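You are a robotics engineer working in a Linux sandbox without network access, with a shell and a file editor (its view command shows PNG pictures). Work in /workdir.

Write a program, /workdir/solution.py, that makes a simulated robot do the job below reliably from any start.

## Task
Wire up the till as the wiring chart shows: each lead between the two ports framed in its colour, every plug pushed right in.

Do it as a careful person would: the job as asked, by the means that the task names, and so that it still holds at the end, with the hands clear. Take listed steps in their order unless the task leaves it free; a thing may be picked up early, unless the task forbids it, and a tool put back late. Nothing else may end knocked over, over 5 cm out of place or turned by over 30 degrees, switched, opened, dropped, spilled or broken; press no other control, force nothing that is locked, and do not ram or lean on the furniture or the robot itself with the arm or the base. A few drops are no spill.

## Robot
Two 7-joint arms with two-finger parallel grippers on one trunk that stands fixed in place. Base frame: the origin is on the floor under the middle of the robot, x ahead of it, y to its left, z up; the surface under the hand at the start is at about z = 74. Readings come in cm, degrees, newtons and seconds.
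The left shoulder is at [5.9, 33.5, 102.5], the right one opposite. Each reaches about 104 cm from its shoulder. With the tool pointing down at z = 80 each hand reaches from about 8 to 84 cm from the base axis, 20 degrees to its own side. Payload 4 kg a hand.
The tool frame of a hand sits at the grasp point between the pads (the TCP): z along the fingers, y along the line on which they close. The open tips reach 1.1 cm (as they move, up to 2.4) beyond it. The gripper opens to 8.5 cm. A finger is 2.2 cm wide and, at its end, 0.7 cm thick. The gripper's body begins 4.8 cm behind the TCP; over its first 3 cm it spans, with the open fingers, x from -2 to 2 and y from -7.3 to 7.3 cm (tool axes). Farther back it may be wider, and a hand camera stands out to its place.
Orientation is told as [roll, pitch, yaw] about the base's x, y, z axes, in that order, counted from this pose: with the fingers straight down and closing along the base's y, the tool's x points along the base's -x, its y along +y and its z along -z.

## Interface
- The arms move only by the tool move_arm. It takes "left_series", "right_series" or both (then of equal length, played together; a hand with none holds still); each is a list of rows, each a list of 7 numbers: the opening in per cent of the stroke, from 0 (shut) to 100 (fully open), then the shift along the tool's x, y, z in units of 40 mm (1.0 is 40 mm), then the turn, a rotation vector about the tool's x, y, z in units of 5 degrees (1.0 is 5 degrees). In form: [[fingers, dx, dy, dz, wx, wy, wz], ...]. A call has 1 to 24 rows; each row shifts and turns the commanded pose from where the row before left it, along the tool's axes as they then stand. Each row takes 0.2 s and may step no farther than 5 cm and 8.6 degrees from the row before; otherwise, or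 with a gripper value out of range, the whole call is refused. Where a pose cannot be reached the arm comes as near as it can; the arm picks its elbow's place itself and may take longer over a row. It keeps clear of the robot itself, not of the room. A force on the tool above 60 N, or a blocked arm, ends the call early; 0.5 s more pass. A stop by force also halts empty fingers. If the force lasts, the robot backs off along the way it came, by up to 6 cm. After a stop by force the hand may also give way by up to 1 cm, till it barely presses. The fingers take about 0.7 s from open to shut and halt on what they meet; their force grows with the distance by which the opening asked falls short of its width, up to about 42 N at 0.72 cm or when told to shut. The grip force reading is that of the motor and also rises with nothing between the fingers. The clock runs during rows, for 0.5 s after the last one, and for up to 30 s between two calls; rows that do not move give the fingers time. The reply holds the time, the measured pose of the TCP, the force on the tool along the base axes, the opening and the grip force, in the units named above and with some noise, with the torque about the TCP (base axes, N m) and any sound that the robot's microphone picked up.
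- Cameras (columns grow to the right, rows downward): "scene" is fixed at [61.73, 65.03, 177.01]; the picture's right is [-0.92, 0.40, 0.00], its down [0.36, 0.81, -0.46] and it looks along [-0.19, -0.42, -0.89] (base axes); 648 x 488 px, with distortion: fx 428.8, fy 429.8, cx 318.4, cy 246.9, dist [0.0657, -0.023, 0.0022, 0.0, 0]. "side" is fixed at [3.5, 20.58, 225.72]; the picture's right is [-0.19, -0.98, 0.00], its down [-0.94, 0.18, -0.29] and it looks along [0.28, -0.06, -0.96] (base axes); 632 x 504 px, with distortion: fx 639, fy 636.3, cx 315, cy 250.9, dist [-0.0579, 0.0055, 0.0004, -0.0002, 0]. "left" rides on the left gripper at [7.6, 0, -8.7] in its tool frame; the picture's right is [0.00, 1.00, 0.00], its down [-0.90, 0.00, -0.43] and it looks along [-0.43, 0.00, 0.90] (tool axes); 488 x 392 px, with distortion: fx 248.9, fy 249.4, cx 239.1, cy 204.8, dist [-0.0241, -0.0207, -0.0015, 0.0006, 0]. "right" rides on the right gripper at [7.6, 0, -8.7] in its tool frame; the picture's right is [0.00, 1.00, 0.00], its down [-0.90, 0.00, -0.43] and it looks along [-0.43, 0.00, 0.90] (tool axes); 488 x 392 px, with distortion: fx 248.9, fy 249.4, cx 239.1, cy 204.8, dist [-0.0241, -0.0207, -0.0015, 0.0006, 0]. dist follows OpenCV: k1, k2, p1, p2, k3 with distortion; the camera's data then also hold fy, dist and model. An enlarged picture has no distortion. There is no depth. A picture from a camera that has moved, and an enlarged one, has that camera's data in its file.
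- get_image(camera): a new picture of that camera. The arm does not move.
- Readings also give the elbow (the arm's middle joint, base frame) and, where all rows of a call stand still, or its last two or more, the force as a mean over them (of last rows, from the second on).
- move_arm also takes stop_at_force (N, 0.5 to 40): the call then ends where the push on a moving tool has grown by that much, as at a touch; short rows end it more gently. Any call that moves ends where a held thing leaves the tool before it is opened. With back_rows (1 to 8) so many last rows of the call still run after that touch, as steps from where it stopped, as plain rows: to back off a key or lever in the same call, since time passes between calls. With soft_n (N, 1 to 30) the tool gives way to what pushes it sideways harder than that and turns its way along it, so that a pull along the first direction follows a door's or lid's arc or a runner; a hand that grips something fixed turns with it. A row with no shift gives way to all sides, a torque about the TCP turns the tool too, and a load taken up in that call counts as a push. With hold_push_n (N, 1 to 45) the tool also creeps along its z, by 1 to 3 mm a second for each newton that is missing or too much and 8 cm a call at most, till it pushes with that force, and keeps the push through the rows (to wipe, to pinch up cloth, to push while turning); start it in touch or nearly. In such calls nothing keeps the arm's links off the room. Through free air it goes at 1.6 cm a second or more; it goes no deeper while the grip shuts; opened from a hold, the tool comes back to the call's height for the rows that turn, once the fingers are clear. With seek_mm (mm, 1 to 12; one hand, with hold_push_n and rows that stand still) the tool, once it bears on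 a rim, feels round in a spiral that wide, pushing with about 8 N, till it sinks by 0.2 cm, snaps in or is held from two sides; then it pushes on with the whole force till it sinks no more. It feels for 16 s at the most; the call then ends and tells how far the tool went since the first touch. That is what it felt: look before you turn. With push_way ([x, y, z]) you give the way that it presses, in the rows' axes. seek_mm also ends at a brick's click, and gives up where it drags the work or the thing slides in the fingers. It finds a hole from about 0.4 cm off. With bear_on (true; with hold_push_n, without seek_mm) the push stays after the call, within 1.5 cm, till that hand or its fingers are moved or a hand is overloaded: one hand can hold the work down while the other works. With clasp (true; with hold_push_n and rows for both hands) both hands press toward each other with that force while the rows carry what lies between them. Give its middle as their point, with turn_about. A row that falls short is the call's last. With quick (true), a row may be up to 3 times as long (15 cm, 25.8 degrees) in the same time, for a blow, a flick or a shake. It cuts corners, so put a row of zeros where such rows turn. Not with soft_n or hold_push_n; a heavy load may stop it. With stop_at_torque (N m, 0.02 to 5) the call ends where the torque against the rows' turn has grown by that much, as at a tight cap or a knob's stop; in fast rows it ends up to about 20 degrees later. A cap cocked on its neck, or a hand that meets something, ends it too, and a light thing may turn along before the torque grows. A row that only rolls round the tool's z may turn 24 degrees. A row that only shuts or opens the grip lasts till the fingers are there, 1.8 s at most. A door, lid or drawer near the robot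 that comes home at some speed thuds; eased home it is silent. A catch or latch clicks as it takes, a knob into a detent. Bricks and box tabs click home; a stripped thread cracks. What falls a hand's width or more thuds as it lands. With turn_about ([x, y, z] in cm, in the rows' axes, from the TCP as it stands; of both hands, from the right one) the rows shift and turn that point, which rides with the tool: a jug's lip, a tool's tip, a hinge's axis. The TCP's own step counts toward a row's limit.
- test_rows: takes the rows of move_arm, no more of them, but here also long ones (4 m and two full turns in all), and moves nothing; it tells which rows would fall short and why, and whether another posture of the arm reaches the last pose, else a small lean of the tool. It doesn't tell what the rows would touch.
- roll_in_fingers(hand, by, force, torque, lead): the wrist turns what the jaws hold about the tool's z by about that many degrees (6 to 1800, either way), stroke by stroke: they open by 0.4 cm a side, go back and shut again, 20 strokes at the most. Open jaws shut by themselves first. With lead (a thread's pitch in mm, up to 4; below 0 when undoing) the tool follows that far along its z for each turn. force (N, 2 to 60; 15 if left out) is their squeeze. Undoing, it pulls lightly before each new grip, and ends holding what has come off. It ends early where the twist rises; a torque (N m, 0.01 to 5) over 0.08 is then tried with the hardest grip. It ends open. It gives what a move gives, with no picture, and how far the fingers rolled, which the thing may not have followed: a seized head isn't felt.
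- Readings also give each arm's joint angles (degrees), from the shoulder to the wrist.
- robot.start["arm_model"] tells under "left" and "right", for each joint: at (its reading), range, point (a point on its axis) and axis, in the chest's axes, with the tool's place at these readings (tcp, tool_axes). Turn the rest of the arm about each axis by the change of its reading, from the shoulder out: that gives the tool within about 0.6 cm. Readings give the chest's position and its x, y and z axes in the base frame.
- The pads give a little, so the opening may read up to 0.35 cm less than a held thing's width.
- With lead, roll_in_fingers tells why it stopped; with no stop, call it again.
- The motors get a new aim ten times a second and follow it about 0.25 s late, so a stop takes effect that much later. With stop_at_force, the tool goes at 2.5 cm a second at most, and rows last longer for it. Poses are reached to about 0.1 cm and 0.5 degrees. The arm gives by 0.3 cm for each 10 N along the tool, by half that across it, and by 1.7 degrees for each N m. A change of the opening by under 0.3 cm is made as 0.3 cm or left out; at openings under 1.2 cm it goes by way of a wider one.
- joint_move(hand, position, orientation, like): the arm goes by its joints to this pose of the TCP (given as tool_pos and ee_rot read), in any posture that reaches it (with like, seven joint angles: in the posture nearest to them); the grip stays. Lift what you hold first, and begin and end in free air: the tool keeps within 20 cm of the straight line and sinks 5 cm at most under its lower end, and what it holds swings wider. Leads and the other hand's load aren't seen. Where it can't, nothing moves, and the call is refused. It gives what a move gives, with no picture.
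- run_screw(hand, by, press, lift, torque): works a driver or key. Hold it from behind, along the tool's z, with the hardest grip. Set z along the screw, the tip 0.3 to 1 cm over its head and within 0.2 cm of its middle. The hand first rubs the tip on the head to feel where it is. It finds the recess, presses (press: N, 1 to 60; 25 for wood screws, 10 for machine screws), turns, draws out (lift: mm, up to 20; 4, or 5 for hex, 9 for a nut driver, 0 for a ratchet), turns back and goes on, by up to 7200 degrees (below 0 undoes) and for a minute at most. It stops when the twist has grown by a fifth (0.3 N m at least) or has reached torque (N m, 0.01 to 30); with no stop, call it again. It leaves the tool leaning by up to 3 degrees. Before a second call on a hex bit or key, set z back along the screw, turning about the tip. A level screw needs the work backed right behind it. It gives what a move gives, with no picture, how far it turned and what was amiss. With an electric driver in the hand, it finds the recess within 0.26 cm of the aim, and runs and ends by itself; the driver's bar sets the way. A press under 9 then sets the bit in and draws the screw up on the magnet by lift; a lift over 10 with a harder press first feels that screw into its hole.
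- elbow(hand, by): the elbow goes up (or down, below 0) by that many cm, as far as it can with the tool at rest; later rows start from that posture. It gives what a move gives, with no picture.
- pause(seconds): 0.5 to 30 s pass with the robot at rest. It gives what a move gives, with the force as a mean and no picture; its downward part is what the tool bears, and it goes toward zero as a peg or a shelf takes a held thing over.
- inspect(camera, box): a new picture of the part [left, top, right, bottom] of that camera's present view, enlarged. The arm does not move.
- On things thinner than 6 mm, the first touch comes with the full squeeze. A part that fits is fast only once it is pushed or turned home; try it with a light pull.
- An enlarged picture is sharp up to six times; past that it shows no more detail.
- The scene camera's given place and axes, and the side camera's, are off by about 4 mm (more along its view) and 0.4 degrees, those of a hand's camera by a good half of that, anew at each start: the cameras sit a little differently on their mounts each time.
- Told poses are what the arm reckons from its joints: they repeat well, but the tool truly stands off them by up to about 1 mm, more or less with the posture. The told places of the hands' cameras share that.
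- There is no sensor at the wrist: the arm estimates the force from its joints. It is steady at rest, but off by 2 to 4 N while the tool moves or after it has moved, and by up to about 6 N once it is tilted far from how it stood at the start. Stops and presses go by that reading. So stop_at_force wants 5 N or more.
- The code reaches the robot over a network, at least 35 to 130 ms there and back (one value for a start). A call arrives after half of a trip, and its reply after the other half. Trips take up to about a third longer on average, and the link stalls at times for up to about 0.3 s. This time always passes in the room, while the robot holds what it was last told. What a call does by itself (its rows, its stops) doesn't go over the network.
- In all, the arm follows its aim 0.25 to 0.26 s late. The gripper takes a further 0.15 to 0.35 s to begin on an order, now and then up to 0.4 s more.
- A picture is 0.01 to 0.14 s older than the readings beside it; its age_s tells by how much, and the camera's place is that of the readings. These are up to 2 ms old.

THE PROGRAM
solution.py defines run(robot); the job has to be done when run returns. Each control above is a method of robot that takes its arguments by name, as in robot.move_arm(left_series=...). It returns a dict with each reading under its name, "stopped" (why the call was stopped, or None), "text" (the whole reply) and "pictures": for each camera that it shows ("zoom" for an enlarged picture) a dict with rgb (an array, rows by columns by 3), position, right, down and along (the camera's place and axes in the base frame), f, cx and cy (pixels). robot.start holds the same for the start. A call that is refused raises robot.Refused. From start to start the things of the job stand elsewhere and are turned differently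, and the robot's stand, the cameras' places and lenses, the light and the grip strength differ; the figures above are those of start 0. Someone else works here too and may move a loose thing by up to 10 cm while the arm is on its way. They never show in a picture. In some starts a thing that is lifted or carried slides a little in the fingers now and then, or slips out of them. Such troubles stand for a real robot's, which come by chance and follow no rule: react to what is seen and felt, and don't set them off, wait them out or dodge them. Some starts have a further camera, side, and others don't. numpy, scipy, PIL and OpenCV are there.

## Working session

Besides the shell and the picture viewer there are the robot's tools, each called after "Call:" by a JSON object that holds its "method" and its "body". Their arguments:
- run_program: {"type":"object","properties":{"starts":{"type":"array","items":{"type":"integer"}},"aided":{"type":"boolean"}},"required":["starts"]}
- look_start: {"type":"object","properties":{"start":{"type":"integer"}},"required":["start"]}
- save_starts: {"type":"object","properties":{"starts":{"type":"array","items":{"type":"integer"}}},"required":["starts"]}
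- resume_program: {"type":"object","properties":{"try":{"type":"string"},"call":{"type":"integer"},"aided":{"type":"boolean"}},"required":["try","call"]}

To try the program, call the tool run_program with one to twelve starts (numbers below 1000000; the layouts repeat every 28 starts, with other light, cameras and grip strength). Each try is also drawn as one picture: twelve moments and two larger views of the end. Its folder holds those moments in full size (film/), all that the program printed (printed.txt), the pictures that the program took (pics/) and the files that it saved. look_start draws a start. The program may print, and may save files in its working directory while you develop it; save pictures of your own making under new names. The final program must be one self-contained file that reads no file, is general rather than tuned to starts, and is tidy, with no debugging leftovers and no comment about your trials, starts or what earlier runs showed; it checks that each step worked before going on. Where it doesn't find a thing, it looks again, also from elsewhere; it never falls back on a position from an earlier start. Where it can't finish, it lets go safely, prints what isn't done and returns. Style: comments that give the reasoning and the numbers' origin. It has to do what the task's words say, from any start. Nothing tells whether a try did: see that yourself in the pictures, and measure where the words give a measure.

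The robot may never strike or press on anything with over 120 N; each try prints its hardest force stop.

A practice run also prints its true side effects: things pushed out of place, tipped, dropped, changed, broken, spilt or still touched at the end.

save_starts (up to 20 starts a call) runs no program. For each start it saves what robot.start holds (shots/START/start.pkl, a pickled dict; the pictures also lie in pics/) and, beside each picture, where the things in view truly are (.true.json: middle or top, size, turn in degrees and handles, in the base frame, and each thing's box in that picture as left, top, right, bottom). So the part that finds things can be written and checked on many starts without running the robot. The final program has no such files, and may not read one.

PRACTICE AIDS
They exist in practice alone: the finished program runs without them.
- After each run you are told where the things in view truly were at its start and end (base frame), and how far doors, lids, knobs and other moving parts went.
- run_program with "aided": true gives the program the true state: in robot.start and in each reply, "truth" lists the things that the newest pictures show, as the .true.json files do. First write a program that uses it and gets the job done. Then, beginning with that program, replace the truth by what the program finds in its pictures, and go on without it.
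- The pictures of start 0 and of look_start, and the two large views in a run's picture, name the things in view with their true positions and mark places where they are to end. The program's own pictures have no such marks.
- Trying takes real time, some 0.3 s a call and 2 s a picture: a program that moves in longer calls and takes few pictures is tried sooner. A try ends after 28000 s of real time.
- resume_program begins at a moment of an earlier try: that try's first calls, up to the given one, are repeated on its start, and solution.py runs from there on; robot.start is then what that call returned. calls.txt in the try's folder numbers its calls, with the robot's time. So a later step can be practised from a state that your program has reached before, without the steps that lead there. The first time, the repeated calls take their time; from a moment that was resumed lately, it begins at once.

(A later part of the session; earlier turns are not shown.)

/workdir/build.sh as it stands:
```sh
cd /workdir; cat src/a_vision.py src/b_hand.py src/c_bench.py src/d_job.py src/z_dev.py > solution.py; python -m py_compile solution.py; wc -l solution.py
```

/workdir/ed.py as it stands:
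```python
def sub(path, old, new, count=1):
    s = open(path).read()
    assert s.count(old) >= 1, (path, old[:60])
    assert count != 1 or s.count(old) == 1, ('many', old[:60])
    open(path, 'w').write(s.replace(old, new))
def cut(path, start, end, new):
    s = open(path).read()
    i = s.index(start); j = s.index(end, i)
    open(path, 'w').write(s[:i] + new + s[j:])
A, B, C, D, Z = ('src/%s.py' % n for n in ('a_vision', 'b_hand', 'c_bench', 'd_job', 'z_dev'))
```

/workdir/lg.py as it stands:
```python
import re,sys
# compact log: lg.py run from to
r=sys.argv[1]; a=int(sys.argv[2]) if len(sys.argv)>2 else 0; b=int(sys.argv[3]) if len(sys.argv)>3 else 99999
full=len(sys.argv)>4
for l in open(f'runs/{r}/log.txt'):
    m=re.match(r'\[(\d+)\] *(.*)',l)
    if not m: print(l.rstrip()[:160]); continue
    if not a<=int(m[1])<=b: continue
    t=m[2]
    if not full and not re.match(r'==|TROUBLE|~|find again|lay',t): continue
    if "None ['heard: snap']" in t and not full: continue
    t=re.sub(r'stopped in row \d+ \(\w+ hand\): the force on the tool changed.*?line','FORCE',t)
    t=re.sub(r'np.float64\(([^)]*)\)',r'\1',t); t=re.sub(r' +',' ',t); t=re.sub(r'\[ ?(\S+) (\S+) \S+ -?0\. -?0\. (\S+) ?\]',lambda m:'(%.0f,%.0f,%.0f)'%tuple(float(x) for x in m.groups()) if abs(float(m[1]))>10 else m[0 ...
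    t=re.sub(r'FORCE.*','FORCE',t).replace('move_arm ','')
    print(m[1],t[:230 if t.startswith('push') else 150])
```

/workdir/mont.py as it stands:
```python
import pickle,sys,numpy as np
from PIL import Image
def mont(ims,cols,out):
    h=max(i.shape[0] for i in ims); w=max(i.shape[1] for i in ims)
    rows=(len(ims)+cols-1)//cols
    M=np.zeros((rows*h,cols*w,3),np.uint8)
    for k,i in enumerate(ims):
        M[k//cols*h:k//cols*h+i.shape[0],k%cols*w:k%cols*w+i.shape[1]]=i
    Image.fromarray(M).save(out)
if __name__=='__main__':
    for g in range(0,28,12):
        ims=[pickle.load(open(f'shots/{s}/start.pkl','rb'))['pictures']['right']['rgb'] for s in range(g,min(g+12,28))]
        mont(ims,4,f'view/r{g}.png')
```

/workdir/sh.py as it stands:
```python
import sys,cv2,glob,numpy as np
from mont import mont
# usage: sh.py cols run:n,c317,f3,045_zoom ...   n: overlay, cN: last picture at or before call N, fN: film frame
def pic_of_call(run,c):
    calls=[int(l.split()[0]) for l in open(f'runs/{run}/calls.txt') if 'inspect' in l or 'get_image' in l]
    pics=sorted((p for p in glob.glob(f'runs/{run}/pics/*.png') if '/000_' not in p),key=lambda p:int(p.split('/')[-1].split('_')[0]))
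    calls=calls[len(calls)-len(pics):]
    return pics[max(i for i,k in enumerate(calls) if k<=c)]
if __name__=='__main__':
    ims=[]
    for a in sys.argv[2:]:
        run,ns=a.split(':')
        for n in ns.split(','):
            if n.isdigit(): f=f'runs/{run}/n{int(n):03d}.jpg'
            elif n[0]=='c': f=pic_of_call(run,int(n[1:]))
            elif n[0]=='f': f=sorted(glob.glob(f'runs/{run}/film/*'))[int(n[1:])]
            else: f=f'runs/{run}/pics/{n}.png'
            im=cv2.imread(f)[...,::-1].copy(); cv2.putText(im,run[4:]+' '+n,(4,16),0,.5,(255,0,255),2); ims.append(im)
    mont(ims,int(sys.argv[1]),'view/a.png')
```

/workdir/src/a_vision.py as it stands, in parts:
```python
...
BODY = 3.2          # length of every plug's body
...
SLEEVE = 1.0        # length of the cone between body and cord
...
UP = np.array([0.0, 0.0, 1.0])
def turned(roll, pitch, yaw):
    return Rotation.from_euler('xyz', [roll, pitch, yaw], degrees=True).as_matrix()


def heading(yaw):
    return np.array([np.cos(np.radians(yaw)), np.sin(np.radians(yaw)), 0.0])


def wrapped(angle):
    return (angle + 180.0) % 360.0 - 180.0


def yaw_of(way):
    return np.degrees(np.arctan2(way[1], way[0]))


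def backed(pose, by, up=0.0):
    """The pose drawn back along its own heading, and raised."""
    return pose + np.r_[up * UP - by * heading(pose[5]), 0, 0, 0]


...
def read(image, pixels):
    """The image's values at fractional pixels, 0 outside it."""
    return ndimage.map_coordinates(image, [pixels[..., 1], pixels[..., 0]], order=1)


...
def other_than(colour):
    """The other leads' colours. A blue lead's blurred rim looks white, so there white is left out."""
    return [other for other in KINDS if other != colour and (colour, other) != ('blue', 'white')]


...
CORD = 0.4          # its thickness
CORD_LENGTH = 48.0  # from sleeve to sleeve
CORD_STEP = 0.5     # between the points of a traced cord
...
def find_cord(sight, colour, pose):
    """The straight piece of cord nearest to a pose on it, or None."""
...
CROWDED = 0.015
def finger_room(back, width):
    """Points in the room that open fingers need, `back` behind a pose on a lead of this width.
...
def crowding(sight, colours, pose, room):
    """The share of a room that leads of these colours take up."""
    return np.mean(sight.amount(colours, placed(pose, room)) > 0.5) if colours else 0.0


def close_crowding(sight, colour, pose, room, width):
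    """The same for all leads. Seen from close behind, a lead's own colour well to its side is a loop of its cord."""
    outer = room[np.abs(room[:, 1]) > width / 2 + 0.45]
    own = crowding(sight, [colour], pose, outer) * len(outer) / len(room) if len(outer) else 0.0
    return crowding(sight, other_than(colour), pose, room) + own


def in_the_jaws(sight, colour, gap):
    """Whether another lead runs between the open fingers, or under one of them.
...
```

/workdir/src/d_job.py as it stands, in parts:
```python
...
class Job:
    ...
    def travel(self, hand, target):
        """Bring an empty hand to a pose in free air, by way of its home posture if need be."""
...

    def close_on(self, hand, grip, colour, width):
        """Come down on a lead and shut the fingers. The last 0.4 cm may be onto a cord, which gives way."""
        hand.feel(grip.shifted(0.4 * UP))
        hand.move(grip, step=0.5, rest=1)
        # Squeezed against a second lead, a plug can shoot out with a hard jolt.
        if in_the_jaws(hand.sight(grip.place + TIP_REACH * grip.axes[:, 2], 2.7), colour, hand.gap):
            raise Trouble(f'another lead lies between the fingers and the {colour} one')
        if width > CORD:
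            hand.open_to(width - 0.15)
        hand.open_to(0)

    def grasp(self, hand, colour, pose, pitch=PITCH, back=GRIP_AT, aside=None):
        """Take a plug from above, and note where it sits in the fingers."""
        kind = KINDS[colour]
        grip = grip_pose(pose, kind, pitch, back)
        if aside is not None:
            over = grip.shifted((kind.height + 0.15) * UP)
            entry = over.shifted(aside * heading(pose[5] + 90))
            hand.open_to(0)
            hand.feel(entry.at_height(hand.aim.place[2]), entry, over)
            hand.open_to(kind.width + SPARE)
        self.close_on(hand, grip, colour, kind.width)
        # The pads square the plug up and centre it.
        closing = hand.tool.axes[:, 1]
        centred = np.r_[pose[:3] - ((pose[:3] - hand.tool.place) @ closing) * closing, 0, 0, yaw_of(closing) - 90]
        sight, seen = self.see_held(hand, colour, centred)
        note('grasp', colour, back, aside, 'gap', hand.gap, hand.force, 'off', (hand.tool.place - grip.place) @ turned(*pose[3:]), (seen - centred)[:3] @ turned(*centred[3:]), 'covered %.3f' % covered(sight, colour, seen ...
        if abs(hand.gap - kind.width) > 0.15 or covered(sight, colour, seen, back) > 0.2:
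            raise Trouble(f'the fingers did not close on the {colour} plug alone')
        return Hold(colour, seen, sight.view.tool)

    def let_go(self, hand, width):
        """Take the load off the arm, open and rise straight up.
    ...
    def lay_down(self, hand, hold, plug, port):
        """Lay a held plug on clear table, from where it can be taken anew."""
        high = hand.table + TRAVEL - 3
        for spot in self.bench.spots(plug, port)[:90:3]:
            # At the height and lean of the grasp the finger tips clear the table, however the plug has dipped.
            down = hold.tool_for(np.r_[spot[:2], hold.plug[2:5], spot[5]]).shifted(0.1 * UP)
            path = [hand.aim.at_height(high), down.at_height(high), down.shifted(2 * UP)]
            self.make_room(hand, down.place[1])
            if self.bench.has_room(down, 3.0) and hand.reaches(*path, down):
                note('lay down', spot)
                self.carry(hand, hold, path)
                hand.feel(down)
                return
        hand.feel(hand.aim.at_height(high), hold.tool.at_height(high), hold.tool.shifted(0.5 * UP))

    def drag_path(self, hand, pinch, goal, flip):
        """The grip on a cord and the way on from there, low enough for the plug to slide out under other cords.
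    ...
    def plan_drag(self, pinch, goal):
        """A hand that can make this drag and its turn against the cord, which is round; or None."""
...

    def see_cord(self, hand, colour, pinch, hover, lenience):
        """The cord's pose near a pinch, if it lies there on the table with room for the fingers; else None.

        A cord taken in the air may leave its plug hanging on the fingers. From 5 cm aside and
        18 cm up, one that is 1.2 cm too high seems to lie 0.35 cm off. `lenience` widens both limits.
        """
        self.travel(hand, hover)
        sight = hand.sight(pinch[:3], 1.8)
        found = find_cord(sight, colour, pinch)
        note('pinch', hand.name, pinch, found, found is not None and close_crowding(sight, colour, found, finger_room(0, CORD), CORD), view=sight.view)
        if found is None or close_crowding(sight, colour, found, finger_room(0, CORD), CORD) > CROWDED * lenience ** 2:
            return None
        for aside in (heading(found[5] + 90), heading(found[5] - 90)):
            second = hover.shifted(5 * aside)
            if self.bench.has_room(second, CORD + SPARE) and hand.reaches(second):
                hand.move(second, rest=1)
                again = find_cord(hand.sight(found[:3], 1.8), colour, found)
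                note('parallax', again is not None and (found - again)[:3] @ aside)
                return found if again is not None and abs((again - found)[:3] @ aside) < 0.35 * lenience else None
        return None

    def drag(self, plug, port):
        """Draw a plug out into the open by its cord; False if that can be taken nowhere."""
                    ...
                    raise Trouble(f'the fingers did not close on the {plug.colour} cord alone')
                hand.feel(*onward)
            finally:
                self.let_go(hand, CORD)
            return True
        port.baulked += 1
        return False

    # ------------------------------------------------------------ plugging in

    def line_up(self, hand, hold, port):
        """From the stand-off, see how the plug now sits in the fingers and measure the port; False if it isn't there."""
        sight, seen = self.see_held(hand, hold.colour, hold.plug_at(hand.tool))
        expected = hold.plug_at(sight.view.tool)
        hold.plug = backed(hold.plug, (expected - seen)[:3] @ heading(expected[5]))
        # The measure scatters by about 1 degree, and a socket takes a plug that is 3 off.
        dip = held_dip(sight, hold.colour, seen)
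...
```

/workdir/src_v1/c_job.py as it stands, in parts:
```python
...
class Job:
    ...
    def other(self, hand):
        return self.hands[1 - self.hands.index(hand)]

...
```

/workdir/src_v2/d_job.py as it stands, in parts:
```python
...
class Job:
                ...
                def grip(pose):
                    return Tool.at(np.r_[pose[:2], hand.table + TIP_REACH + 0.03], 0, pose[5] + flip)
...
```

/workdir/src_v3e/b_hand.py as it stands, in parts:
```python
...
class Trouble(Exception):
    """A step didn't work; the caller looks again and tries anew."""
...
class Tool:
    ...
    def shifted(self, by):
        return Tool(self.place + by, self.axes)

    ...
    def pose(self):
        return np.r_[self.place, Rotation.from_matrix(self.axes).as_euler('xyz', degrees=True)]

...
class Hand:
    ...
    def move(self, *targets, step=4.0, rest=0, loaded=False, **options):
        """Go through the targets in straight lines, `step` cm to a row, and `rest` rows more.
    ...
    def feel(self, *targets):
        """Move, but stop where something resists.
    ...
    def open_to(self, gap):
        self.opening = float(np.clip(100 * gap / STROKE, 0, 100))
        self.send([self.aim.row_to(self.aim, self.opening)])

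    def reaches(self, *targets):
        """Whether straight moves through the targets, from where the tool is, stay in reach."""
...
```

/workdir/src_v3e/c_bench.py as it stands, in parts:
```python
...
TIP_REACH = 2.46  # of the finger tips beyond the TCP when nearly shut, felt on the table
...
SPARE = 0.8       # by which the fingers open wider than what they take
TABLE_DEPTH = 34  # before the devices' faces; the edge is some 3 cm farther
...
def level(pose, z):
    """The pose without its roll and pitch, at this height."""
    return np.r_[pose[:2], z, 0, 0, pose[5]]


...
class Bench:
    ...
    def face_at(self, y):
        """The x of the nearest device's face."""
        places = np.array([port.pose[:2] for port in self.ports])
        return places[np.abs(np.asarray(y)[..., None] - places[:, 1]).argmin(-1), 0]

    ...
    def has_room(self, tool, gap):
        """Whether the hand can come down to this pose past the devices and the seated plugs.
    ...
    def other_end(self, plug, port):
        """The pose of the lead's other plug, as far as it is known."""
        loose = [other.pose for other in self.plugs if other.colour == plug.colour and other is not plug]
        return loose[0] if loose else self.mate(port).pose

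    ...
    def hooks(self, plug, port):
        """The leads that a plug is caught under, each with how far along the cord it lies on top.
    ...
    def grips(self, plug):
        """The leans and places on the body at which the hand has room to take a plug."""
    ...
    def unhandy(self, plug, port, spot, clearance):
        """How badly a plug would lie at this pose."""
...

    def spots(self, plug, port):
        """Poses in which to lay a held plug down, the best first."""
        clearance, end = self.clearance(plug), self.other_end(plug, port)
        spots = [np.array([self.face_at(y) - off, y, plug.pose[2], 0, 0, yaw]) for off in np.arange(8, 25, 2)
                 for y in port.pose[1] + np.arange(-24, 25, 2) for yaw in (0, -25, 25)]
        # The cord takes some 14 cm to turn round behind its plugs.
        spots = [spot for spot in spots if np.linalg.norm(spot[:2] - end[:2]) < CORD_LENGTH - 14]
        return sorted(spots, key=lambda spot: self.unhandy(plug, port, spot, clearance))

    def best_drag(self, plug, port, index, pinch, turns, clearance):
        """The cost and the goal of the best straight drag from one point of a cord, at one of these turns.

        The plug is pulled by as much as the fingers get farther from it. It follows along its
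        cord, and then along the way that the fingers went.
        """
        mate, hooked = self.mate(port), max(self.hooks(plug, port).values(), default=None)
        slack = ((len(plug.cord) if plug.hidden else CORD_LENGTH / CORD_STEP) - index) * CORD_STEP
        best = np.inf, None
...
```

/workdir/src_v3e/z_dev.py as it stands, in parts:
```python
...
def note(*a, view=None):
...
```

View /workdir/view/a.png

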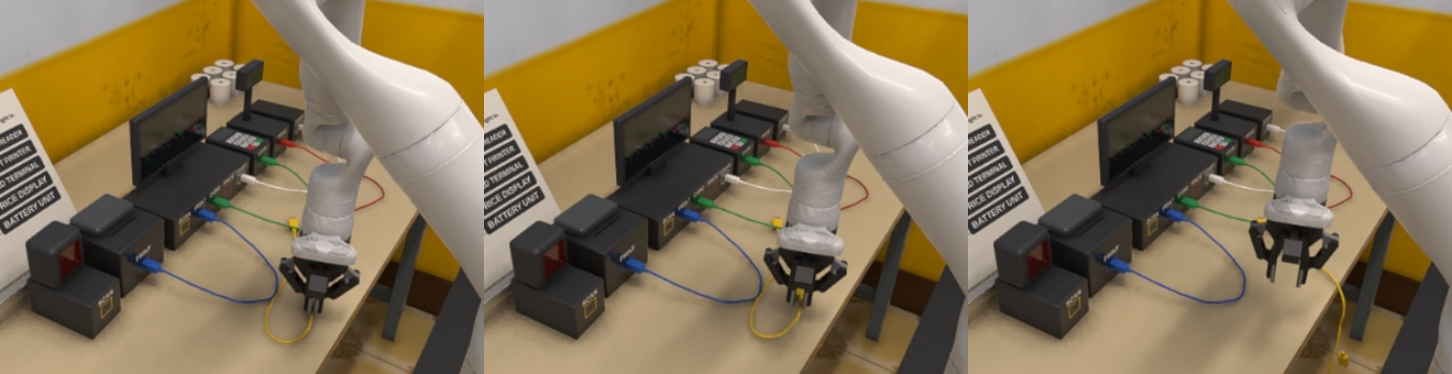

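```bash
cd /workdir && cat > dragstat.py <<'EOF'
import re,sys,glob,numpy as np
num=lambda s:[float(x) for x in re.findall(r'-?\d+\.?\d*',s)]
rows=[]
for f in sorted(sum((glob.glob(f'runs/{r}_*/log.txt') for r in sys.argv[1:]),[])):
    L=open(f).read().splitlines(); face=None; last=None; cur=None
    for l in L:
        if ' table ' in l and 'face' in l: face=num(l.split('face')[1])[0]
        if '] survey' in l:
            ps=[(m[1],float(m[2]),float(m[3]),float(m[4])) for m in re.finditer(r'(\w)\((-?\d+),(-?\d+),(-?\d+)\|',l)]
            if cur and 'goal' in cur:
                mine=[p for p in ps if p[0]==cur['c']]
                g=np.array(cur['goal']); p=np.array(cur['pinch'])
                after=min(mine,key=lambda q:np.hypot(q[1]-g[0],q[2]-g[1])) if mine else None
                rows.append((cur['n'],f.split('/')[1],cur['call'],cur['c'],g[0]-face+37,(g[5]-p[5]+180)%360-180,np.hypot(*(g-p)[:2]),after and after[1]-face+37,after and after[1]-g[0]))
            cur=None; last=ps
        m=re.match(r'\[(\d+)\] == drag (\w)',l)
        if m: cur=dict(call=int(m[1]),c=m[2],n=sum(p[0]==m[2] for p in last))
        if cur and '] pinch ' in l: cur['pinch']=num(l.split('[')[2].split(']')[0])
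        if cur and 'pinched' in l and 'goal' in l: cur['goal']=num(l.split('goal')[1])
print('loose mate:',sum(r[0]==2 for r in rows),'seated:',sum(r[0]!=2 for r in rows))
for r in sorted(rows,key=lambda r:(-r[0],r[4])):
    if r[0]==2 or (r[7] or 0)<12: print(r[0],r[1],r[2],r[3],'goal off edge %.0f turn %.0f far %.0f'%r[4:7],'plug off edge',r[7] and round(r[7]),'vs goal',r[8] and round(r[8]))
EOF
python dragstat.py 026 028 030 034
```

```text
loose mate: 37 seated: 68
2 026_start10 858 r goal off edge 4 turn 70 far 19 plug off edge 4 vs goal 1
2 034_start178 363 r goal off edge 5 turn -70 far 23 plug off edge 20 vs goal 16
2 028_start122 366 r goal off edge 5 turn -70 far 23 plug off edge 18 vs goal 14
2 030_start158 106 w goal off edge 5 turn -70 far 7 plug off edge 7 vs goal 1
2 026_start10 542 r goal off edge 6 turn 55 far 25 plug off edge 13 vs goal 7
2 034_start178 439 r goal off edge 7 turn 0 far 9 plug off edge 13 vs goal 6
2 028_start123 346 r goal off edge 8 turn -25 far 15 plug off edge 15 vs goal 7
2 026_start1 447 y goal off edge 8 turn 0 far 15 plug off edge 19 vs goal 11
2 034_start185 396 y goal off edge 8 turn 40 far 7 plug off edge 13 vs goal 4
2 034_start171 406 y goal off edge 9 turn -40 far 17 plug off edge 0 vs goal -9
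2 026_start17 627 y goal off edge 9 turn 40 far 5 plug off edge 12 vs goal 2
2 028_start116 406 b goal off edge 9 turn -12 far 7 plug off edge 16 vs goal 6
2 026_start3 534 y goal off edge 10 turn 12 far 9 plug off edge 16 vs goal 6
2 026_start17 464 r goal off edge 12 turn 0 far 21 plug off edge 15 vs goal 3
2 028_start121 479 b goal off edge 12 turn 0 far 9 plug off edge 19 vs goal 7
2 034_start169 417 y goal off edge 14 turn 12 far 19 plug off edge 31 vs goal 17
2 028_start125 423 r goal off edge 15 turn -55 far 25 plug off edge 15 vs goal 0
2 026_start1 417 y goal off edge 16 turn 12 far 19 plug off edge 33 vs goal 17
2 034_start193 827 r goal off edge 19 turn 0 far 5 plug off edge 18 vs goal -1
2 034_start193 778 r goal off edge 19 turn -12 far 19 plug off edge 19 vs goal 0
2 034_start169 457 y goal off edge 19 turn -25 far 25 plug off edge 19 vs goal 0
2 026_start1 214 r goal off edge 20 turn -25 far 7 plug off edge 26 vs goal 6
2 034_start193 1167 r goal off edge 22 turn 25 far 11 plug off edge 27 vs goal 5
2 026_start25 295 r goal off edge 22 turn 0 far 5 plug off edge 26 vs goal 4
2 034_start193 749 r goal off edge 22 turn 0 far 23 plug off edge 29 vs goal 7
2 026_start10 514 r goal off edge 25 turn -25 far 15 plug off edge 29 vs goal 4
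2 030_start161 341 g goal off edge 25 turn 55 far 7 plug off edge 29 vs goal 3
2 026_start17 306 r goal off edge 26 turn 0 far 5 plug off edge 28 vs goal 2
2 030_start165 292 r goal off edge 26 turn -25 far 5 plug off edge 24 vs goal -2
2 026_start17 390 r goal off edge 26 turn -70 far 25 plug off edge 24 vs goal -3
2 026_start10 458 r goal off edge 27 turn 0 far 5 plug off edge 24 vs goal -3
2 026_start17 334 r goal off edge 28 turn 0 far 5 plug off edge 28 vs goal 0
2 034_start193 904 r goal off edge 28 turn 55 far 5 plug off edge 30 vs goal 2
2 026_start25 260 r goal off edge 28 turn 0 far 5 plug off edge 32 vs goal 4
2 030_start165 257 r goal off edge 29 turn 12 far 7 plug off edge 32 vs goal 3
2 026_start17 362 r goal off edge 29 turn 0 far 5 plug off edge 28 vs goal -2
2 026_start10 486 r goal off edge 30 turn -12 far 11 plug off edge 24 vs goal -5
1 030_start156 482 b goal off edge 4 turn -12 far 25 plug off edge 5 vs goal 0
1 028_start122 497 y goal off edge 6 turn 40 far 11 plug off edge 8 vs goal 2
1 026_start10 1143 r goal off edge 9 turn -55 far 13 plug off edge 0 vs goal -9
1 030_start161 756 g goal off edge 13 turn 70 far 11 plug off edge 12 vs goal -1
1 030_start161 882 g goal off edge 13 turn 55 far 9 plug off edge 11 vs goal -3
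1 026_start10 1200 r goal off edge 16 turn 25 far 17 plug off edge 6 vs goal -10
```

```bash
cd /workdir && python - <<'EOF'
from ed import *
s=open(C).read()
i=s.index('    def best_drag(')
s=s[:i]+'''    def shortfall(self, plug, port, goal, slack):
        """By how much `slack` cm of cord fail to reach from the fingers at a goal to the lead's other plug.

        The cord leaves the fingers and its plug straight, for 4 cm or so.
        """
        return np.linalg.norm(backed(goal, 4)[:2] - backed(self.other_end(plug, port), 8)[:2]) + 9 - slack

    def goals(self, plug, port, pinch, slack):
        """Where the fingers might take a cord with `slack` cm of it left beyond them, in groups of like ones."""
        mate = self.mate(port)
        # Pushed toward a seated plug, a short piece of cord rears up into the fingers' links. It can swing round it.
        if mate.seated and slack < 19:
            pivot = backed(level(mate.pose, pinch[2]), BODY + SLEEVE + 2)[:3]
            turns = wrapped(mate.pose[5] + np.arange(-45, 46, 15) - yaw_of(pivot - pinch[:3]))
            return [[np.r_[pivot + 0.9 * turned(0, 0, turn) @ (pinch[:3] - pivot), 0, 0, pinch[5] + turn]
                     for turn in turns if 25 < abs(turn) < 85]]
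        groups = [[backed(pinch + [0, 0, 0, 0, 0, turn], far) for turn, far in product(turns, range(5, 27, 2))]
                  for turns in ((-70, -55, -40), (-25, -12, 0, 12, 25), (40, 55, 70))]
        return [[goal for goal in group if not mate.seated or self.shortfall(plug, port, goal, slack) <= 0]
                for group in groups]

    def drag_cost(self, plug, port, index, pinch, goal, clearance):
        """How bad it would be to draw a cord straight from its point `index` to a goal.

        The plug is pulled by as much as the fingers get farther from it. It follows along its
        cord, and then along the way that the fingers went.
        """
        inside = goal[0] - (self.face - TABLE_DEPTH)
        if not (0 < inside < TABLE_DEPTH - 6 and abs(goal[1] - self.middle) < 50):
            return np.inf
        far, turn = np.linalg.norm(goal[:2] - pinch[:2]), abs(wrapped(goal[5] - pinch[5]))
        trail = np.r_[[plug.pose[:2]], plug.cord[:index + 1, :2], [goal[:2]]]
        lengths = np.r_[0, np.cumsum(np.linalg.norm(np.diff(trail, axis=0), axis=1))]
        pulled = max(np.linalg.norm(goal[:2] - plug.pose[:2]) - np.linalg.norm(pinch[:2] - plug.pose[:2]), 0)
        front, rear = np.transpose([np.interp([pulled, pulled + BODY + 2], lengths, column) for column in trail.T])
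        spot = np.r_[front, plug.pose[2], 0, 0, yaw_of(front - rear)]
        raked = np.sum(clearance(np.linspace(pinch[:2], goal[:2], round(far))) < 1.2)
        hooked = max(self.hooks(plug, port).values(), default=None)
        caught = 0 if hooked is None else np.clip(hooked + BODY + SLEEVE + 3 - pulled, 0, 16)
        # A bent cord springs open when it is let go. Near the edge, that can take a loose lead off the table.
        brink = max(11 - inside, 0) * (0.2 + 0.015 * turn) * (0.3 if self.mate(port).seated else 1.0)
        return (self.unhandy(plug, port, spot, clearance) + 0.6 * raked + 0.7 * caught + brink + max(4 - pulled, 0)
                + 0.4 * max(34 - goal[0], 0) + 0.04 * far + (0.01 if hooked is None else 0.03) * turn)

    def drags(self, plug, port):
        """Ways to draw a plug out by its cord, the best first: the pose at which to pinch, and its goal."""
        clearance, drags = self.clearance(plug), []
        hooked = max(self.hooks(plug, port).values(), default=-np.inf)
        for index in range(5, min(len(plug.cord) - 3, int(36 / CORD_STEP)), 3):
            run = plug.cord[index - 3] - plug.cord[index + 3]
            pinch = np.r_[plug.cord[index], 0, 0, yaw_of(run)]
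            if pinch[0] < self.face - TABLE_DEPTH:
                continue
            crowd = max(crowding(self.overview, other_than(plug.colour), pinch, finger_room(back, CORD))
                        for back in (-0.5, 0.5))
            bend = 6 * CORD_STEP - np.linalg.norm(run[:2])
            # The nearer to the plug, the better it follows; but a hook has to be on the plug's side of the fingers.
            length = index * CORD_STEP
            place = 60 * crowd + 5 * bend + 0.08 * length + 10 * (length < hooked + 2)
            slack = (len(plug.cord) * CORD_STEP if plug.hidden else CORD_LENGTH) - length
            for goals in filter(None, self.goals(plug, port, pinch, slack)):
                costs = [self.drag_cost(plug, port, index, pinch, goal, clearance)
                         + 0.2 * max(self.shortfall(plug, port, goal, slack), 0) for goal in goals]
                drags.append((place + min(costs), pinch, goals[np.argmin(costs)]))
        return [drag[1:] for drag in sorted(drags, key=lambda drag: drag[0]) if drag[0] < np.inf]
'''
open(C,'w').write(s)
EOF
cat exp.sh; ls runs/034_start187/state* | tr '\n' ' ' | sed 's/runs\/034_start187\///g'; echo; ls runs/034_start171/state* | tr '\n' ' ' | sed 's/runs\/034_start171\///g'; echo; python lg.py 034_start193 200 1300 | cut -c1-120 | head -60
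```

```text
#!/bin/sh
# exp.sh STATE.pkl [experiment.py]: solution.py for resume_program
python - "$1" <<'PY'
import sys,base64
s=''.join(open('src/'+f).read() for f in ('a_vision.py','b_hand.py','c_bench.py','d_job.py','z_dev.py'))
s=s.replace("RESUME = None","RESUME = %r"%base64.b64encode(open(sys.argv[1],'rb').read()))
open('solution.py','w').write(s)
PY
[ -n "$2" ] && cat "$2" >> solution.py
python -c "import solution"
state0036.pkl state0079.pkl state0125.pkl state0171.pkl state0215.pkl state0244.pkl state0290.pkl state0334.pkl state0360.pkl state0406.pkl state0450.pkl state0503.pkl state0601.pkl state0625.pkl state0723.pkl state0747.pkl state0843.pkl state0867.pkl state0961.pkl state0985.pkl state1078.pkl state1102.pkl state1196.pkl state1220.pkl state1313.pkl state1345.pkl state1351.pkl state1357.pkl 
state0037.pkl state0082.pkl state0129.pkl state0173.pkl state0216.pkl state0261.pkl state0304.pkl state0352.pkl state0400.pkl state0437.pkl state0481.pkl state0530.pkl state0596.pkl state0634.pkl state0672.pkl state0710.pkl state0748.pkl state0786.pkl state0818.pkl state0856.pkl state0894.pkl state0932.pkl state0970.pkl state1008.pkl state1046.pkl state1080.pkl state1111.pkl state1142.pkl state1176.pkl state1214.pkl state1248.pkl state1282.pkl state1316.pkl state1347.pkl state1381.pkl state1415.pkl 
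212 == yellow ('left', -12.0, True) (45,11,6) (49,36,7) 
259 == blue ('left', -12.0, True) (46,35,36) (51,6,-2) 
308 == blue ('left', -12.0, True) (40,43,84) (50,23,3) 
355 == drag yellow (46,2,-42) hidden False hooks {'red': 2.6} grips 0 first False 
413 == yellow None (46,2,-42) (52,11,-1) 
413 == drag yellow (47,-3,-74) hidden True hooks {'red': 7.300000000000001} grips 0 first False 
453 == drag yellow (46,2,-42) hidden False hooks {'red': 2.7} grips 0 first False 
506 == yellow None (46,2,-42) (52,11,-1) 
506 == drag yellow (51,1,-10) hidden True hooks {'red': 7.4} grips 0 first False 
550 == drag yellow (46,2,-42) hidden False hooks {'red': 2.6} grips 0 first False 
568 TROUBLE another lead lies between the fingers and the yellow one 
574 == drag yellow (46,2,-42) hidden False hooks {'red': 6.0} grips 0 first False 
627 == yellow None (46,2,-42) (52,11,-1) 
627 == drag yellow (50,-1,-33) hidden True hooks {'red': 10.200000000000001} grips 0 first False 
665 == drag yellow (46,2,-42) hidden False hooks {'red': 2.7} grips 0 first False 
711 == yellow None (46,2,-42) (52,11,-1) 
711 == drag yellow (49,-1,-46) hidden True hooks {'red': 7.200000000000001} grips 0 first False 
749 == drag red (43,1,-66) hidden False hooks {'yellow': 7.0} grips 0 first False 
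778 == drag red (32,13,-96) hidden False hooks {'yellow': 6.0} grips 12 first False 
827 == red None (33,32,-90) (51,-30,-1) 
827 == drag red (33,32,-90) hidden False hooks {} grips 12 first False 
857 == yellow ('left', -12.0, True) (45,6,-36) (52,11,-1) 
904 == drag red (42,27,-90) hidden False hooks {'yellow': 3.2} grips 12 first False 
947 == red ('left', -4.0, False) (30,33,-84) (51,-30,-1) 
986 == red ('left', -4.0, False) (30,33,-84) (51,-30,-1) 
1025 == red ('left', -4.0, False) (31,32,-84) (51,-30,-1) 
1064 == red ('left', -4.0, False) (31,32,-84) (51,-30,-1) 
1103 == red ('left', -4.0, False) (31,32,-84) (51,-30,-1) 
1142 == red ('left', -4.0, False) (31,32,-84) (51,-30,-1) 
1167 == drag red (45,31,-78) hidden False hooks {'yellow': 0.30000000000000004} grips 0 first False 
1199 == red ('left', -12.0, True) (31,32,-72) (51,-30,-1) 
1249 TROUBLE the left arm fell short 
1257 == doubtful red (51,-30,-0) True 
1268 find again red [array([ 49.82, -28.57, 77.88, 0. , 0. , 6. ])] 
1281 == red ('left', -12.0, True) (41,6,66) (51,-5,-1) 
```

```bash
cd /workdir && python - <<'EOF'
from ed import *
cut(C, '    def spots(self, plug, port):', '    def shortfall(', '''    def spots(self, plug, port):
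        """Poses in which to lay a held plug down, the best first; one for each y and turn."""
        clearance, mate, spots = self.clearance(plug), self.mate(port), []
        for y, yaw in product(np.clip(port.pose[1], -15, 15) + np.arange(-30, 31, 3), (0, -25, 25)):
            row = [np.array([self.face_at(y) - off, y, plug.pose[2], 0, 0, yaw]) for off in np.arange(8, 25, 2)]
            # The cord takes some 14 cm to turn round behind its plugs.
            row = [(self.unhandy(plug, port, spot, clearance), spot) for spot in row
                   if not mate.seated or np.linalg.norm(spot[:2] - mate.pose[:2]) < CORD_LENGTH - 14]
            spots += sorted(row, key=lambda spot: spot[0])[:1]
        return [spot for _, spot in sorted(spots, key=lambda spot: spot[0])]

''')
sub(D, "self.bench.spots(plug, port)[:90:3]", "self.bench.spots(plug, port)")
EOF
grep -c "def shortfall" src/c_bench.py; sh build.sh; python undef.py | tail -1; sh exp.sh runs/034_start187/state0503.pkl; sed -n 503p runs/034_start187/calls.txt
```

```text
1
2012 solution.py
unused globals []
503 608.8 s inspect
```

Call:
{"method": "resume_program", "body": {"try": "034_start187", "call": 502}}

```text
start 187: the program ran to its end; ended at 1737 s after 1122 calls; force stops 0; side effects: none; picture: runs/036_start187/film.png
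truly, at the start (base frame, cm): yellow lead middle [28.0, 5.8, 74.3]; yellow plug middle [41.5, 4.0, 74.5], turned -76.0 degrees; yellow plug middle [39.1, 13.7, 74.5], turned -76.0 degrees; blue lead middle [26.8, 30.3, 74.3]; blue plug middle [36.0, 20.1, 74.7], turned -117.0 degrees; blue plug middle [40.5, 29.1, 74.7], turned -117.0 degrees; green lead middle [29.5, -19.3, 74.4]; green plug middle [42.9, -19.4, 74.5], turned -111.0 degrees; green plug middle [39.6, -28.6, 74.5], turned -112.0 degrees; red lead middle [30.8, -9.8, 74.4]; red plug middle [42.7, -2.4, 74.6], turned -77.0 degrees; red plug middle [44.3, -12.3, 74.6], turned -79.0 degrees; white lead middle [30.5, -47.7, 74.3]; white plug middle [39.8, -37.9, 74.6], turned -65.0 degrees; white plug middle [44.0, -46.9, 74.6], turned -65.0 degrees; price display middle [58.0, -35.3, 84.4], turned -90.0 degrees
truly, at the end (base frame, cm): yellow lead middle [38.4, 17.9, 76.1]; yellow plug middle [49.9, 6.0, 78.0], turned -91.0 degrees; yellow plug middle [49.7, 30.2, 78.0], turned -86.0 degrees; blue lead middle [37.8, 9.9, 75.9]; blue plug middle [50.1, 0.5, 78.0], turned -91.0 degrees; blue plug middle [49.7, 18.6, 78.0], turned -94.0 degrees; green lead middle [38.8, -17.2, 75.5]; green plug middle [49.9, -5.0, 78.0], turned -90.0 degrees; green plug middle [49.9, -25.6, 78.0], turned -90.0 degrees; red lead middle [38.9, -20.3, 75.7]; red plug middle [50.2, -35.3, 78.0], turned -91.0 degrees; red plug middle [47.3, -2.9, 74.6], turned 124.0 degrees; white lead middle [39.6, -30.6, 76.0]; white plug middle [49.9, -16.1, 78.0], turned -89.0 degrees; white plug middle [49.9, -45.1, 78.0], turned -92.0 degrees; receipt printer middle [57.6, 18.0, 79.9], turned -94.0 degrees
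Not done: no plug was seen right in at the red port at y = -11.
```

```bash
cd /workdir && python lg.py 036_start187 0 400 full | grep "==\|TROUB\|pinch\|survey\|~" | grep -v snap | cut -c1-130 | head -30; sh exp.sh runs/034_start171/state0400.pkl; ls runs/034_start193/state* | tr '\n' ' ' | sed 's/runs\/034_start193\///g'
```

```text
6 survey 2 r(49,-2,30|1.2|48) #1
6 == drag red (49,-2,30) hidden False hooks {} grips 0 first False 
12 pinch right (37,-11,50) (37,-11,50) 0.03 #2
20 pinch right (43,-6,35) (43,-6,35) 0.13 #3
26 pinch right (40,-29,125) (40,-29,125) 0.00 #4
35 pinch right (41,-31,130) (41,-31,127) 0.00 #5
44 pinch right (36,-13,52) (35,-13,55) 0.11 #6
50 pinch right (35,-23,128) (35,-23,122) 0.05 #7
56 pinch right (40,-8,42) (41,-8,42) 0.12 #8
62 pinch right (33,-19,96) (33,-19,102) 0.09 #9
68 pinch right (38,-26,128) (38,-26,131) 0.11 #10
74 pinch right (34,-16,62) (34,-16,68) 0.09 #11
76 == red None (49,-2,30) (52,-11,-0) 
76 == drag red (50,1,61) hidden True hooks {'blue': -0.9} grips 0 first False 
82 pinch right (37,-11,50) (37,-11,50) 0.04 #12
90 pinch right (43,-6,31) (43,-6,37) 0.14 #13
96 pinch right (35,-14,54) (35,-14,57) 0.10 #14
102 pinch right (39,-9,45) (39,-9,42) 0.09 #15
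108 pinch right (40,-29,122) (40,-29,125) 0.00 #16
117 pinch right (35,-23,127) (35,-23,124) 0.07 #17
123 pinch right (38,-26,128) (38,-26,131) 0.10 #18
130 pinch right (33,-19,101) (33,-19,98) 0.08 #19
137 pinch right (34,-16,62) None False #20
143 survey 2 r(49,-2,30|1.2|48) #21
143 == drag red (49,-2,30) hidden False hooks {} grips 0 first False 
149 pinch right (37,-11,50) (37,-11,50) 0.03 #22
161 TROUBLE another lead lies between the fingers and the red one 
167 survey 2 r(49,-2,30|1.2|48) #24
167 == drag red (49,-2,30) hidden False hooks {} grips 0 first False 
173 pinch right (37,-11,50) (37,-11,50) 0.03 #25
state0034.pkl state0077.pkl state0118.pkl state0165.pkl state0205.pkl state0252.pkl state0301.pkl state0349.pkl state0447.pkl state0544.pkl state0568.pkl state0659.pkl state0743.pkl state0772.pkl state0801.pkl state0850.pkl state0898.pkl state0927.pkl state0966.pkl state1005.pkl state1044.pkl state1083.pkl state1122.pkl state1161.pkl state1190.pkl state1249.pkl state1326.pkl 
```

Call:
{"method": "resume_program", "body": {"try": "034_start171", "call": 399}}

```text
start 171: the program ran to its end; ended at 841 s after 275 calls; force stops 0; side effects: none; picture: runs/037_start171/film.png
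truly, at the start (base frame, cm): yellow lead middle [34.2, 15.9, 74.3]; yellow plug middle [43.8, 6.2, 74.5], turned -112.0 degrees; yellow plug middle [47.6, 15.4, 74.5], turned -111.0 degrees; blue lead middle [39.2, 42.8, 74.3]; blue plug middle [51.8, 37.2, 74.7], turned -93.0 degrees; blue plug middle [52.3, 47.2, 74.7], turned -93.0 degrees; green lead middle [41.8, -9.6, 74.3]; green plug middle [55.3, -8.7, 74.5], turned -108.0 degrees; green plug middle [52.3, -18.3, 74.5], turned -108.0 degrees; red lead middle [39.7, 15.6, 74.4]; red plug middle [51.6, 21.8, 74.6], turned -89.0 degrees; red plug middle [53.5, 10.9, 74.6], turned -87.0 degrees; white lead middle [39.9, -34.9, 74.3]; white plug middle [51.4, -27.6, 74.6], turned -79.0 degrees; white plug middle [53.3, -37.5, 74.6], turned -79.0 degrees; receipt printer middle [67.0, 28.9, 79.9], turned -90.0 degrees
truly, at the end (base frame, cm): yellow lead middle [49.2, 27.7, 76.3]; yellow plug middle [59.9, 16.0, 78.1], turned -90.0 degrees; yellow plug middle [59.9, 41.7, 78.0], turned -88.0 degrees; blue lead middle [48.0, 20.0, 75.8]; blue plug middle [60.1, 10.5, 78.0], turned -91.0 degrees; blue plug middle [60.1, 29.0, 78.0], turned -90.0 degrees; green lead middle [48.3, -4.7, 75.7]; green plug middle [59.9, 5.0, 78.0], turned -90.0 degrees; green plug middle [59.9, -15.5, 78.0], turned -90.0 degrees; red lead middle [48.8, -13.0, 76.0]; red plug middle [60.2, -0.5, 78.0], turned -90.0 degrees; red plug middle [60.2, -25.3, 78.0], turned -90.0 degrees; white lead middle [49.6, -20.5, 75.9]; white plug middle [60.0, -6.0, 78.0], turned -89.0 degrees; white plug middle [59.9, -34.9, 78.0], turned -90.0 degrees; receipt printer middle [68.1, 29.0, 79.9], turned -90.0 degrees
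All ten plugs were seen to be right in.
```

```bash
cd /workdir && python lg.py 037_start171 0 600 full | grep "==\|TROUB\|pinched\|survey\|~" | grep -v snap | cut -c1-130 | head -30
```

```text
6 survey 2 r(41,-3,78|1.0|47) y(48,-2,-54|1.1|48) y(44,1,-30|1.2|47) #1
6 == drag yellow (48,-2,-54) hidden False hooks {'green': -0.29999999999999993} grips 12 first False 
29 pinched 0.31 [ 0.8 -0.1 2.2] goal (40,25,-109) 
44 survey 2 r(41,-3,78|1.0|47) y(47,-2,-66|1.2|47) y(34,5,-90|1.2|47) #5
44 == drag yellow (47,-2,-66) hidden False hooks {'green': -0.5} grips 12 first False 
60 pinched 0.27 [1. 0.2 0.9] goal (36,17,-57) 
75 survey 2 r(41,-3,78|1.0|48) y(35,8,-42|1.2|8) y(40,12,-60|1.2|16) #8
78 == red ('right', -12.0, True) (41,-3,78) (62,-0,0) 
126 survey 2 y(35,8,-42|1.2|8) y(40,12,-60|1.2|16) #16
127 == yellow ('left', -12.0, True) (40,12,-60) (60,41,4) 
175 survey 2 y(36,13,-96|1.1|48) #24
176 == yellow ('left', -12.0, True) (36,13,-96) (62,16,0) 
```

```bash
cd /workdir && grep -A1 "pinch right \[ *\(39\|40\|41\)\.[0-9]* *-\(28\|29\|30\|31\)" runs/036_start187/log.txt | grep parallax | head -8; grep -h parallax runs/02[68]_*/log.txt runs/03[04]_*/log.txt | awk '{v=$3; if(v=="False")v=9; if(v<0)v=-v; printf "%.1f\n", v}' | sort -n | uniq -c | tr '\n' ';'; python sh.py 3 036_start187:4,c29,5
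```

```text
[29] parallax 0.58 
[38] parallax 0.62 
[111] parallax 0.58 
[190] parallax 0.62 
[199] parallax 0.62 
[272] parallax 0.58 
[344] parallax 0.54 
[424] parallax 0.58 
     38 0.0;     63 0.1;      5 0.2;      7 0.3;      7 0.4;      4 0.5;      4 0.6;     13 0.7;      8 0.8;      2 0.9;      4 1.1;      1 2.5;Traceback (most recent call last):
  File "/workdir/sh.py", line 15, in <module>
    elif n[0]=='c': f=pic_of_call(run,int(n[1:]))
                      ~~~~~~~~~~~^^^^^^^^^^^^^^^^
  File "/workdir/sh.py", line 8, in pic_of_call
    return pics[max(i for i,k in enumerate(calls) if k<=c)]
                ~~~^^^^^^^^^^^^^^^^^^^^^^^^^^^^^^^^^^^^^^^
ValueError: max() iterable argument is empty
```

View /workdir/view/a.png

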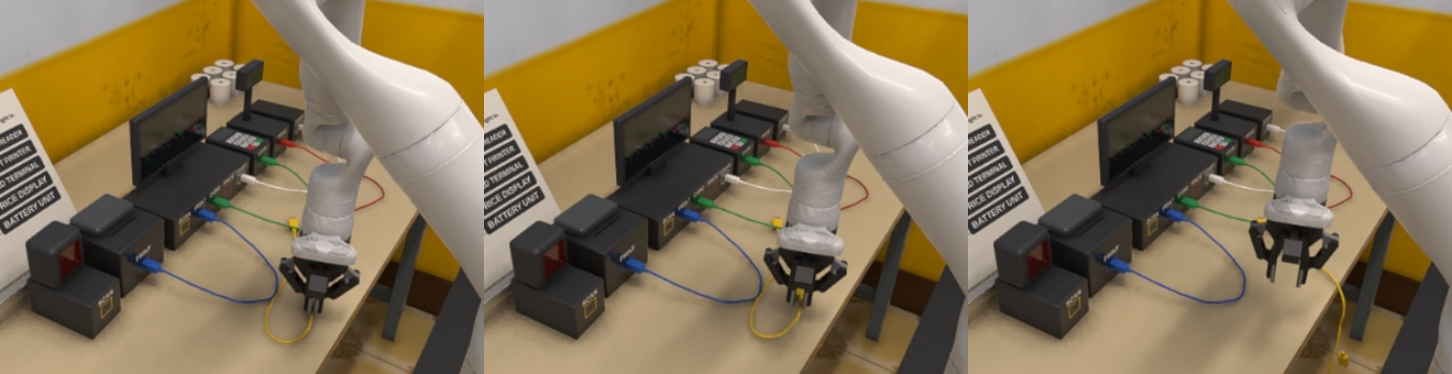

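```bash
cd /workdir && python - <<'EOF'
from ed import *
cut(D, '    def see_cord(', '    # ------------------------------------------------------------ plugging in', '''    def see_cord(self, hand, plug, pinch, hover, lenience):
        """The pose of a plug's cord near a pinch, if it lies low enough and with room for the fingers; else None.

        From 5 cm aside and 18 cm up, a cord seems to lie 0.3 cm off for each cm of its height. Taken
        in the air near its plug, it may leave that hanging on the fingers; farther off it only has
        to be within the pads. `lenience` widens the limits.
        """
        self.travel(hand, hover)
        sight = hand.sight(pinch[:3], 1.8)
        found = find_cord(sight, plug.colour, pinch)
        note('pinch', hand.name, pinch, found, found is not None and close_crowding(sight, plug.colour, found, finger_room(0, CORD), CORD), view=sight.view)
        if found is None or close_crowding(sight, plug.colour, found, finger_room(0, CORD), CORD) > CROWDED * lenience ** 2:
            return None
        highest = max(1.2 * lenience, 2.6 * (np.linalg.norm(pinch[:2] - plug.pose[:2]) > 20))
        for aside in (heading(found[5] + 90), heading(found[5] - 90)):
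            second = hover.shifted(5 * aside)
            if self.bench.has_room(second, CORD + SPARE) and hand.reaches(second):
                hand.move(second, rest=1)
                again = find_cord(hand.sight(found[:3], 1.8), plug.colour, found)
                note('parallax', again is not None and (found - again)[:3] @ aside)
                return found if again is not None and abs((again - found)[:3] @ aside) < 0.3 * highest else None
        return None

    def pull(self, hand, colour, grip, *onward):
        """Pinch a cord and take it along a path; False if the fingers didn't get it alone."""
        self.travel(hand, grip.shifted(7 * UP))
        try:
            # The pads give, so a cord reads about 0.3 cm.
            held = self.close_on(hand, grip, colour, CORD) and 0.1 < hand.gap < 0.5
            note('pinched', hand.gap, hand.force, 'goal', np.r_[onward[-1].place, 0, 0, yaw_of(-onward[-1].axes[:, 0])])
            if held:
                hand.feel(*onward)
            return held
        finally:
            self.let_go(hand, CORD)

    def drag(self, plug, port):
        """Draw a plug out into the open by its cord; False if that can be taken nowhere."""
        note('== drag', plug.colour, plug.pose, 'hidden', plug.hidden, 'hooks', self.bench.hooks(plug, port), 'grips', len(self.bench.grips(plug)), 'first', port.drag_first)
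        port.drag_first, unfit = False, []
        for pinch, goal in self.bench.drags(plug, port)[:45]:
            if any(np.linalg.norm(pinch[:2] - other[:2]) < 2.0 for other in unfit):
                continue
            plan = self.plan_drag(pinch, goal)
            if plan is None:
                continue
            hand, flip = plan
            hand.open_to(CORD + SPARE)
            hover, found = self.drag_path(hand, pinch, goal, flip)[0].shifted(7 * UP), None
            with suppress(Trouble):
                found = self.see_cord(hand, plug, pinch, hover, min(1 + 0.4 * port.baulked, 3.0))
            if found is not None and self.pull(hand, plug.colour, *self.drag_path(hand, found, goal, flip)):
                port.baulked = 0
                return True
            unfit.append(pinch)
        port.baulked += 1
        return False

''')
cut(D, '    def close_on(', '    def grasp(', '''    def close_on(self, hand, grip, colour, width):
        """Come down on a lead and shut the fingers; False, with them still open, if a second one is between them.

        Squeezed against a second lead, a plug can shoot out with a hard jolt.
        """
        hand.feel(grip.shifted(0.4 * UP))
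        # The last 0.4 cm may be onto a cord, which gives way.
        hand.move(grip, step=0.5, rest=1)
        if in_the_jaws(hand.sight(grip.place + TIP_REACH * grip.axes[:, 2], 2.7), colour, hand.gap):
            return False
        if width > CORD:
            hand.open_to(width - 0.15)
        hand.open_to(0)
        return True

''')
sub(D, "        self.close_on(hand, grip, colour, kind.width)\n", """        if not self.close_on(hand, grip, colour, kind.width):
            raise Trouble(f'another lead lies between the fingers and the {colour} plug')
""")
EOF
sh build.sh; python undef.py | tail -1; sh exp.sh runs/034_start187/state0503.pkl
```

```text
2020 solution.py
unused globals []
```

Call:
{"method": "resume_program", "body": {"try": "034_start187", "call": 502}}

```text
start 187: the program ran to its end; ended at 982 s after 356 calls; force stops 0; side effects: none; picture: runs/038_start187/film.png
truly, at the start (base frame, cm): yellow lead middle [28.0, 5.8, 74.3]; yellow plug middle [41.5, 4.0, 74.5], turned -76.0 degrees; yellow plug middle [39.1, 13.7, 74.5], turned -76.0 degrees; blue lead middle [26.8, 30.3, 74.3]; blue plug middle [36.0, 20.1, 74.7], turned -117.0 degrees; blue plug middle [40.5, 29.1, 74.7], turned -117.0 degrees; green lead middle [29.5, -19.3, 74.4]; green plug middle [42.9, -19.4, 74.5], turned -111.0 degrees; green plug middle [39.6, -28.6, 74.5], turned -112.0 degrees; red lead middle [30.8, -9.8, 74.4]; red plug middle [42.7, -2.4, 74.6], turned -77.0 degrees; red plug middle [44.3, -12.3, 74.6], turned -79.0 degrees; white lead middle [30.5, -47.7, 74.3]; white plug middle [39.8, -37.9, 74.6], turned -65.0 degrees; white plug middle [44.0, -46.9, 74.6], turned -65.0 degrees; price display middle [58.0,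 -35.3, 84.4], turned -90.0 degrees
truly, at the end (base frame, cm): yellow lead middle [38.4, 17.9, 76.1]; yellow plug middle [49.9, 6.0, 78.0], turned -91.0 degrees; yellow plug middle [49.7, 30.2, 78.0], turned -86.0 degrees; blue lead middle [37.8, 9.9, 75.9]; blue plug middle [50.1, 0.5, 78.0], turned -91.0 degrees; blue plug middle [49.7, 18.6, 78.0], turned -94.0 degrees; green lead middle [38.3, -15.9, 75.7]; green plug middle [49.9, -5.0, 78.0], turned -89.0 degrees; green plug middle [49.9, -25.5, 77.9], turned -90.0 degrees; red lead middle [39.0, -22.9, 76.2]; red plug middle [50.2, -35.3, 78.0], turned -90.0 degrees; red plug middle [50.2, -10.5, 78.1], turned 90.0 degrees; white lead middle [39.6, -30.5, 76.0]; white plug middle [49.9, -16.1, 78.0], turned -88.0 degrees; white plug middle [49.9, -45.1, 78.0], turned -92.0 degrees; receipt printer middle [57.6, 18.0, 79.9], turned -94.0 degrees
All ten plugs were seen to be right in.
```

```bash
cd /workdir && python lg.py 038_start187 0 400 full | grep "==\|TROUB\|pinch\|survey\|~" | grep -v snap | cut -c1-130 | head -24; sh exp.sh runs/034_start193/state0349.pkl
```

```text
6 survey 2 r(49,-2,30|1.2|48) #1
6 == drag red (49,-2,30) hidden False hooks {} grips 0 first False 
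12 pinch right (37,-11,50) (37,-11,50) 0.03 #2
20 pinch right (43,-6,35) (43,-6,38) 0.13 #3
26 pinch right (40,-29,124) (39,-29,127) 0.00 #4
36 pinched 0.20 [ 0.4 -2.4 -2.4] goal (38,-33,-21) 
51 survey 2 r(47,-1,48|1.2|48) #6
51 == drag red (47,-1,48) hidden False hooks {} grips 0 first False 
57 pinch right (37,-11,49) (37,-11,49) 0.04 #7
65 pinch right (42,-6,48) (42,-6,46) 0.12 #8
71 pinch right (40,-29,133) (39,-29,133) 0.00 #9
81 pinched 0.20 [0.3 0. 0.9] goal (38,-33,-13) 
96 survey 2 r(46,-1,48|1.2|48) #11
96 == drag red (46,-1,48) hidden False hooks {} grips 0 first False 
104 pinch right (37,-11,43) (37,-11,43) 0.06 #12
110 pinch right (38,-28,134) (38,-28,125) 0.00 #13
119 pinch right (32,-20,104) (32,-20,110) 0.06 #14
125 pinch right (40,-30,135) (40,-30,141) 0.00 #15
134 pinch right (42,-32,125) (42,-33,125) 0.00 #16
145 pinch right (39,-9,48) (39,-9,48) 0.07 #17
153 pinch right (41,-6,50) (41,-6,47) 0.12 #18
159 pinch right (35,-13,51) (35,-13,51) 0.11 #19
165 pinch right (34,-22,120) (34,-22,114) 0.09 #20
171 pinch right (32,-17,73) (33,-17,76) 0.09 #21
```

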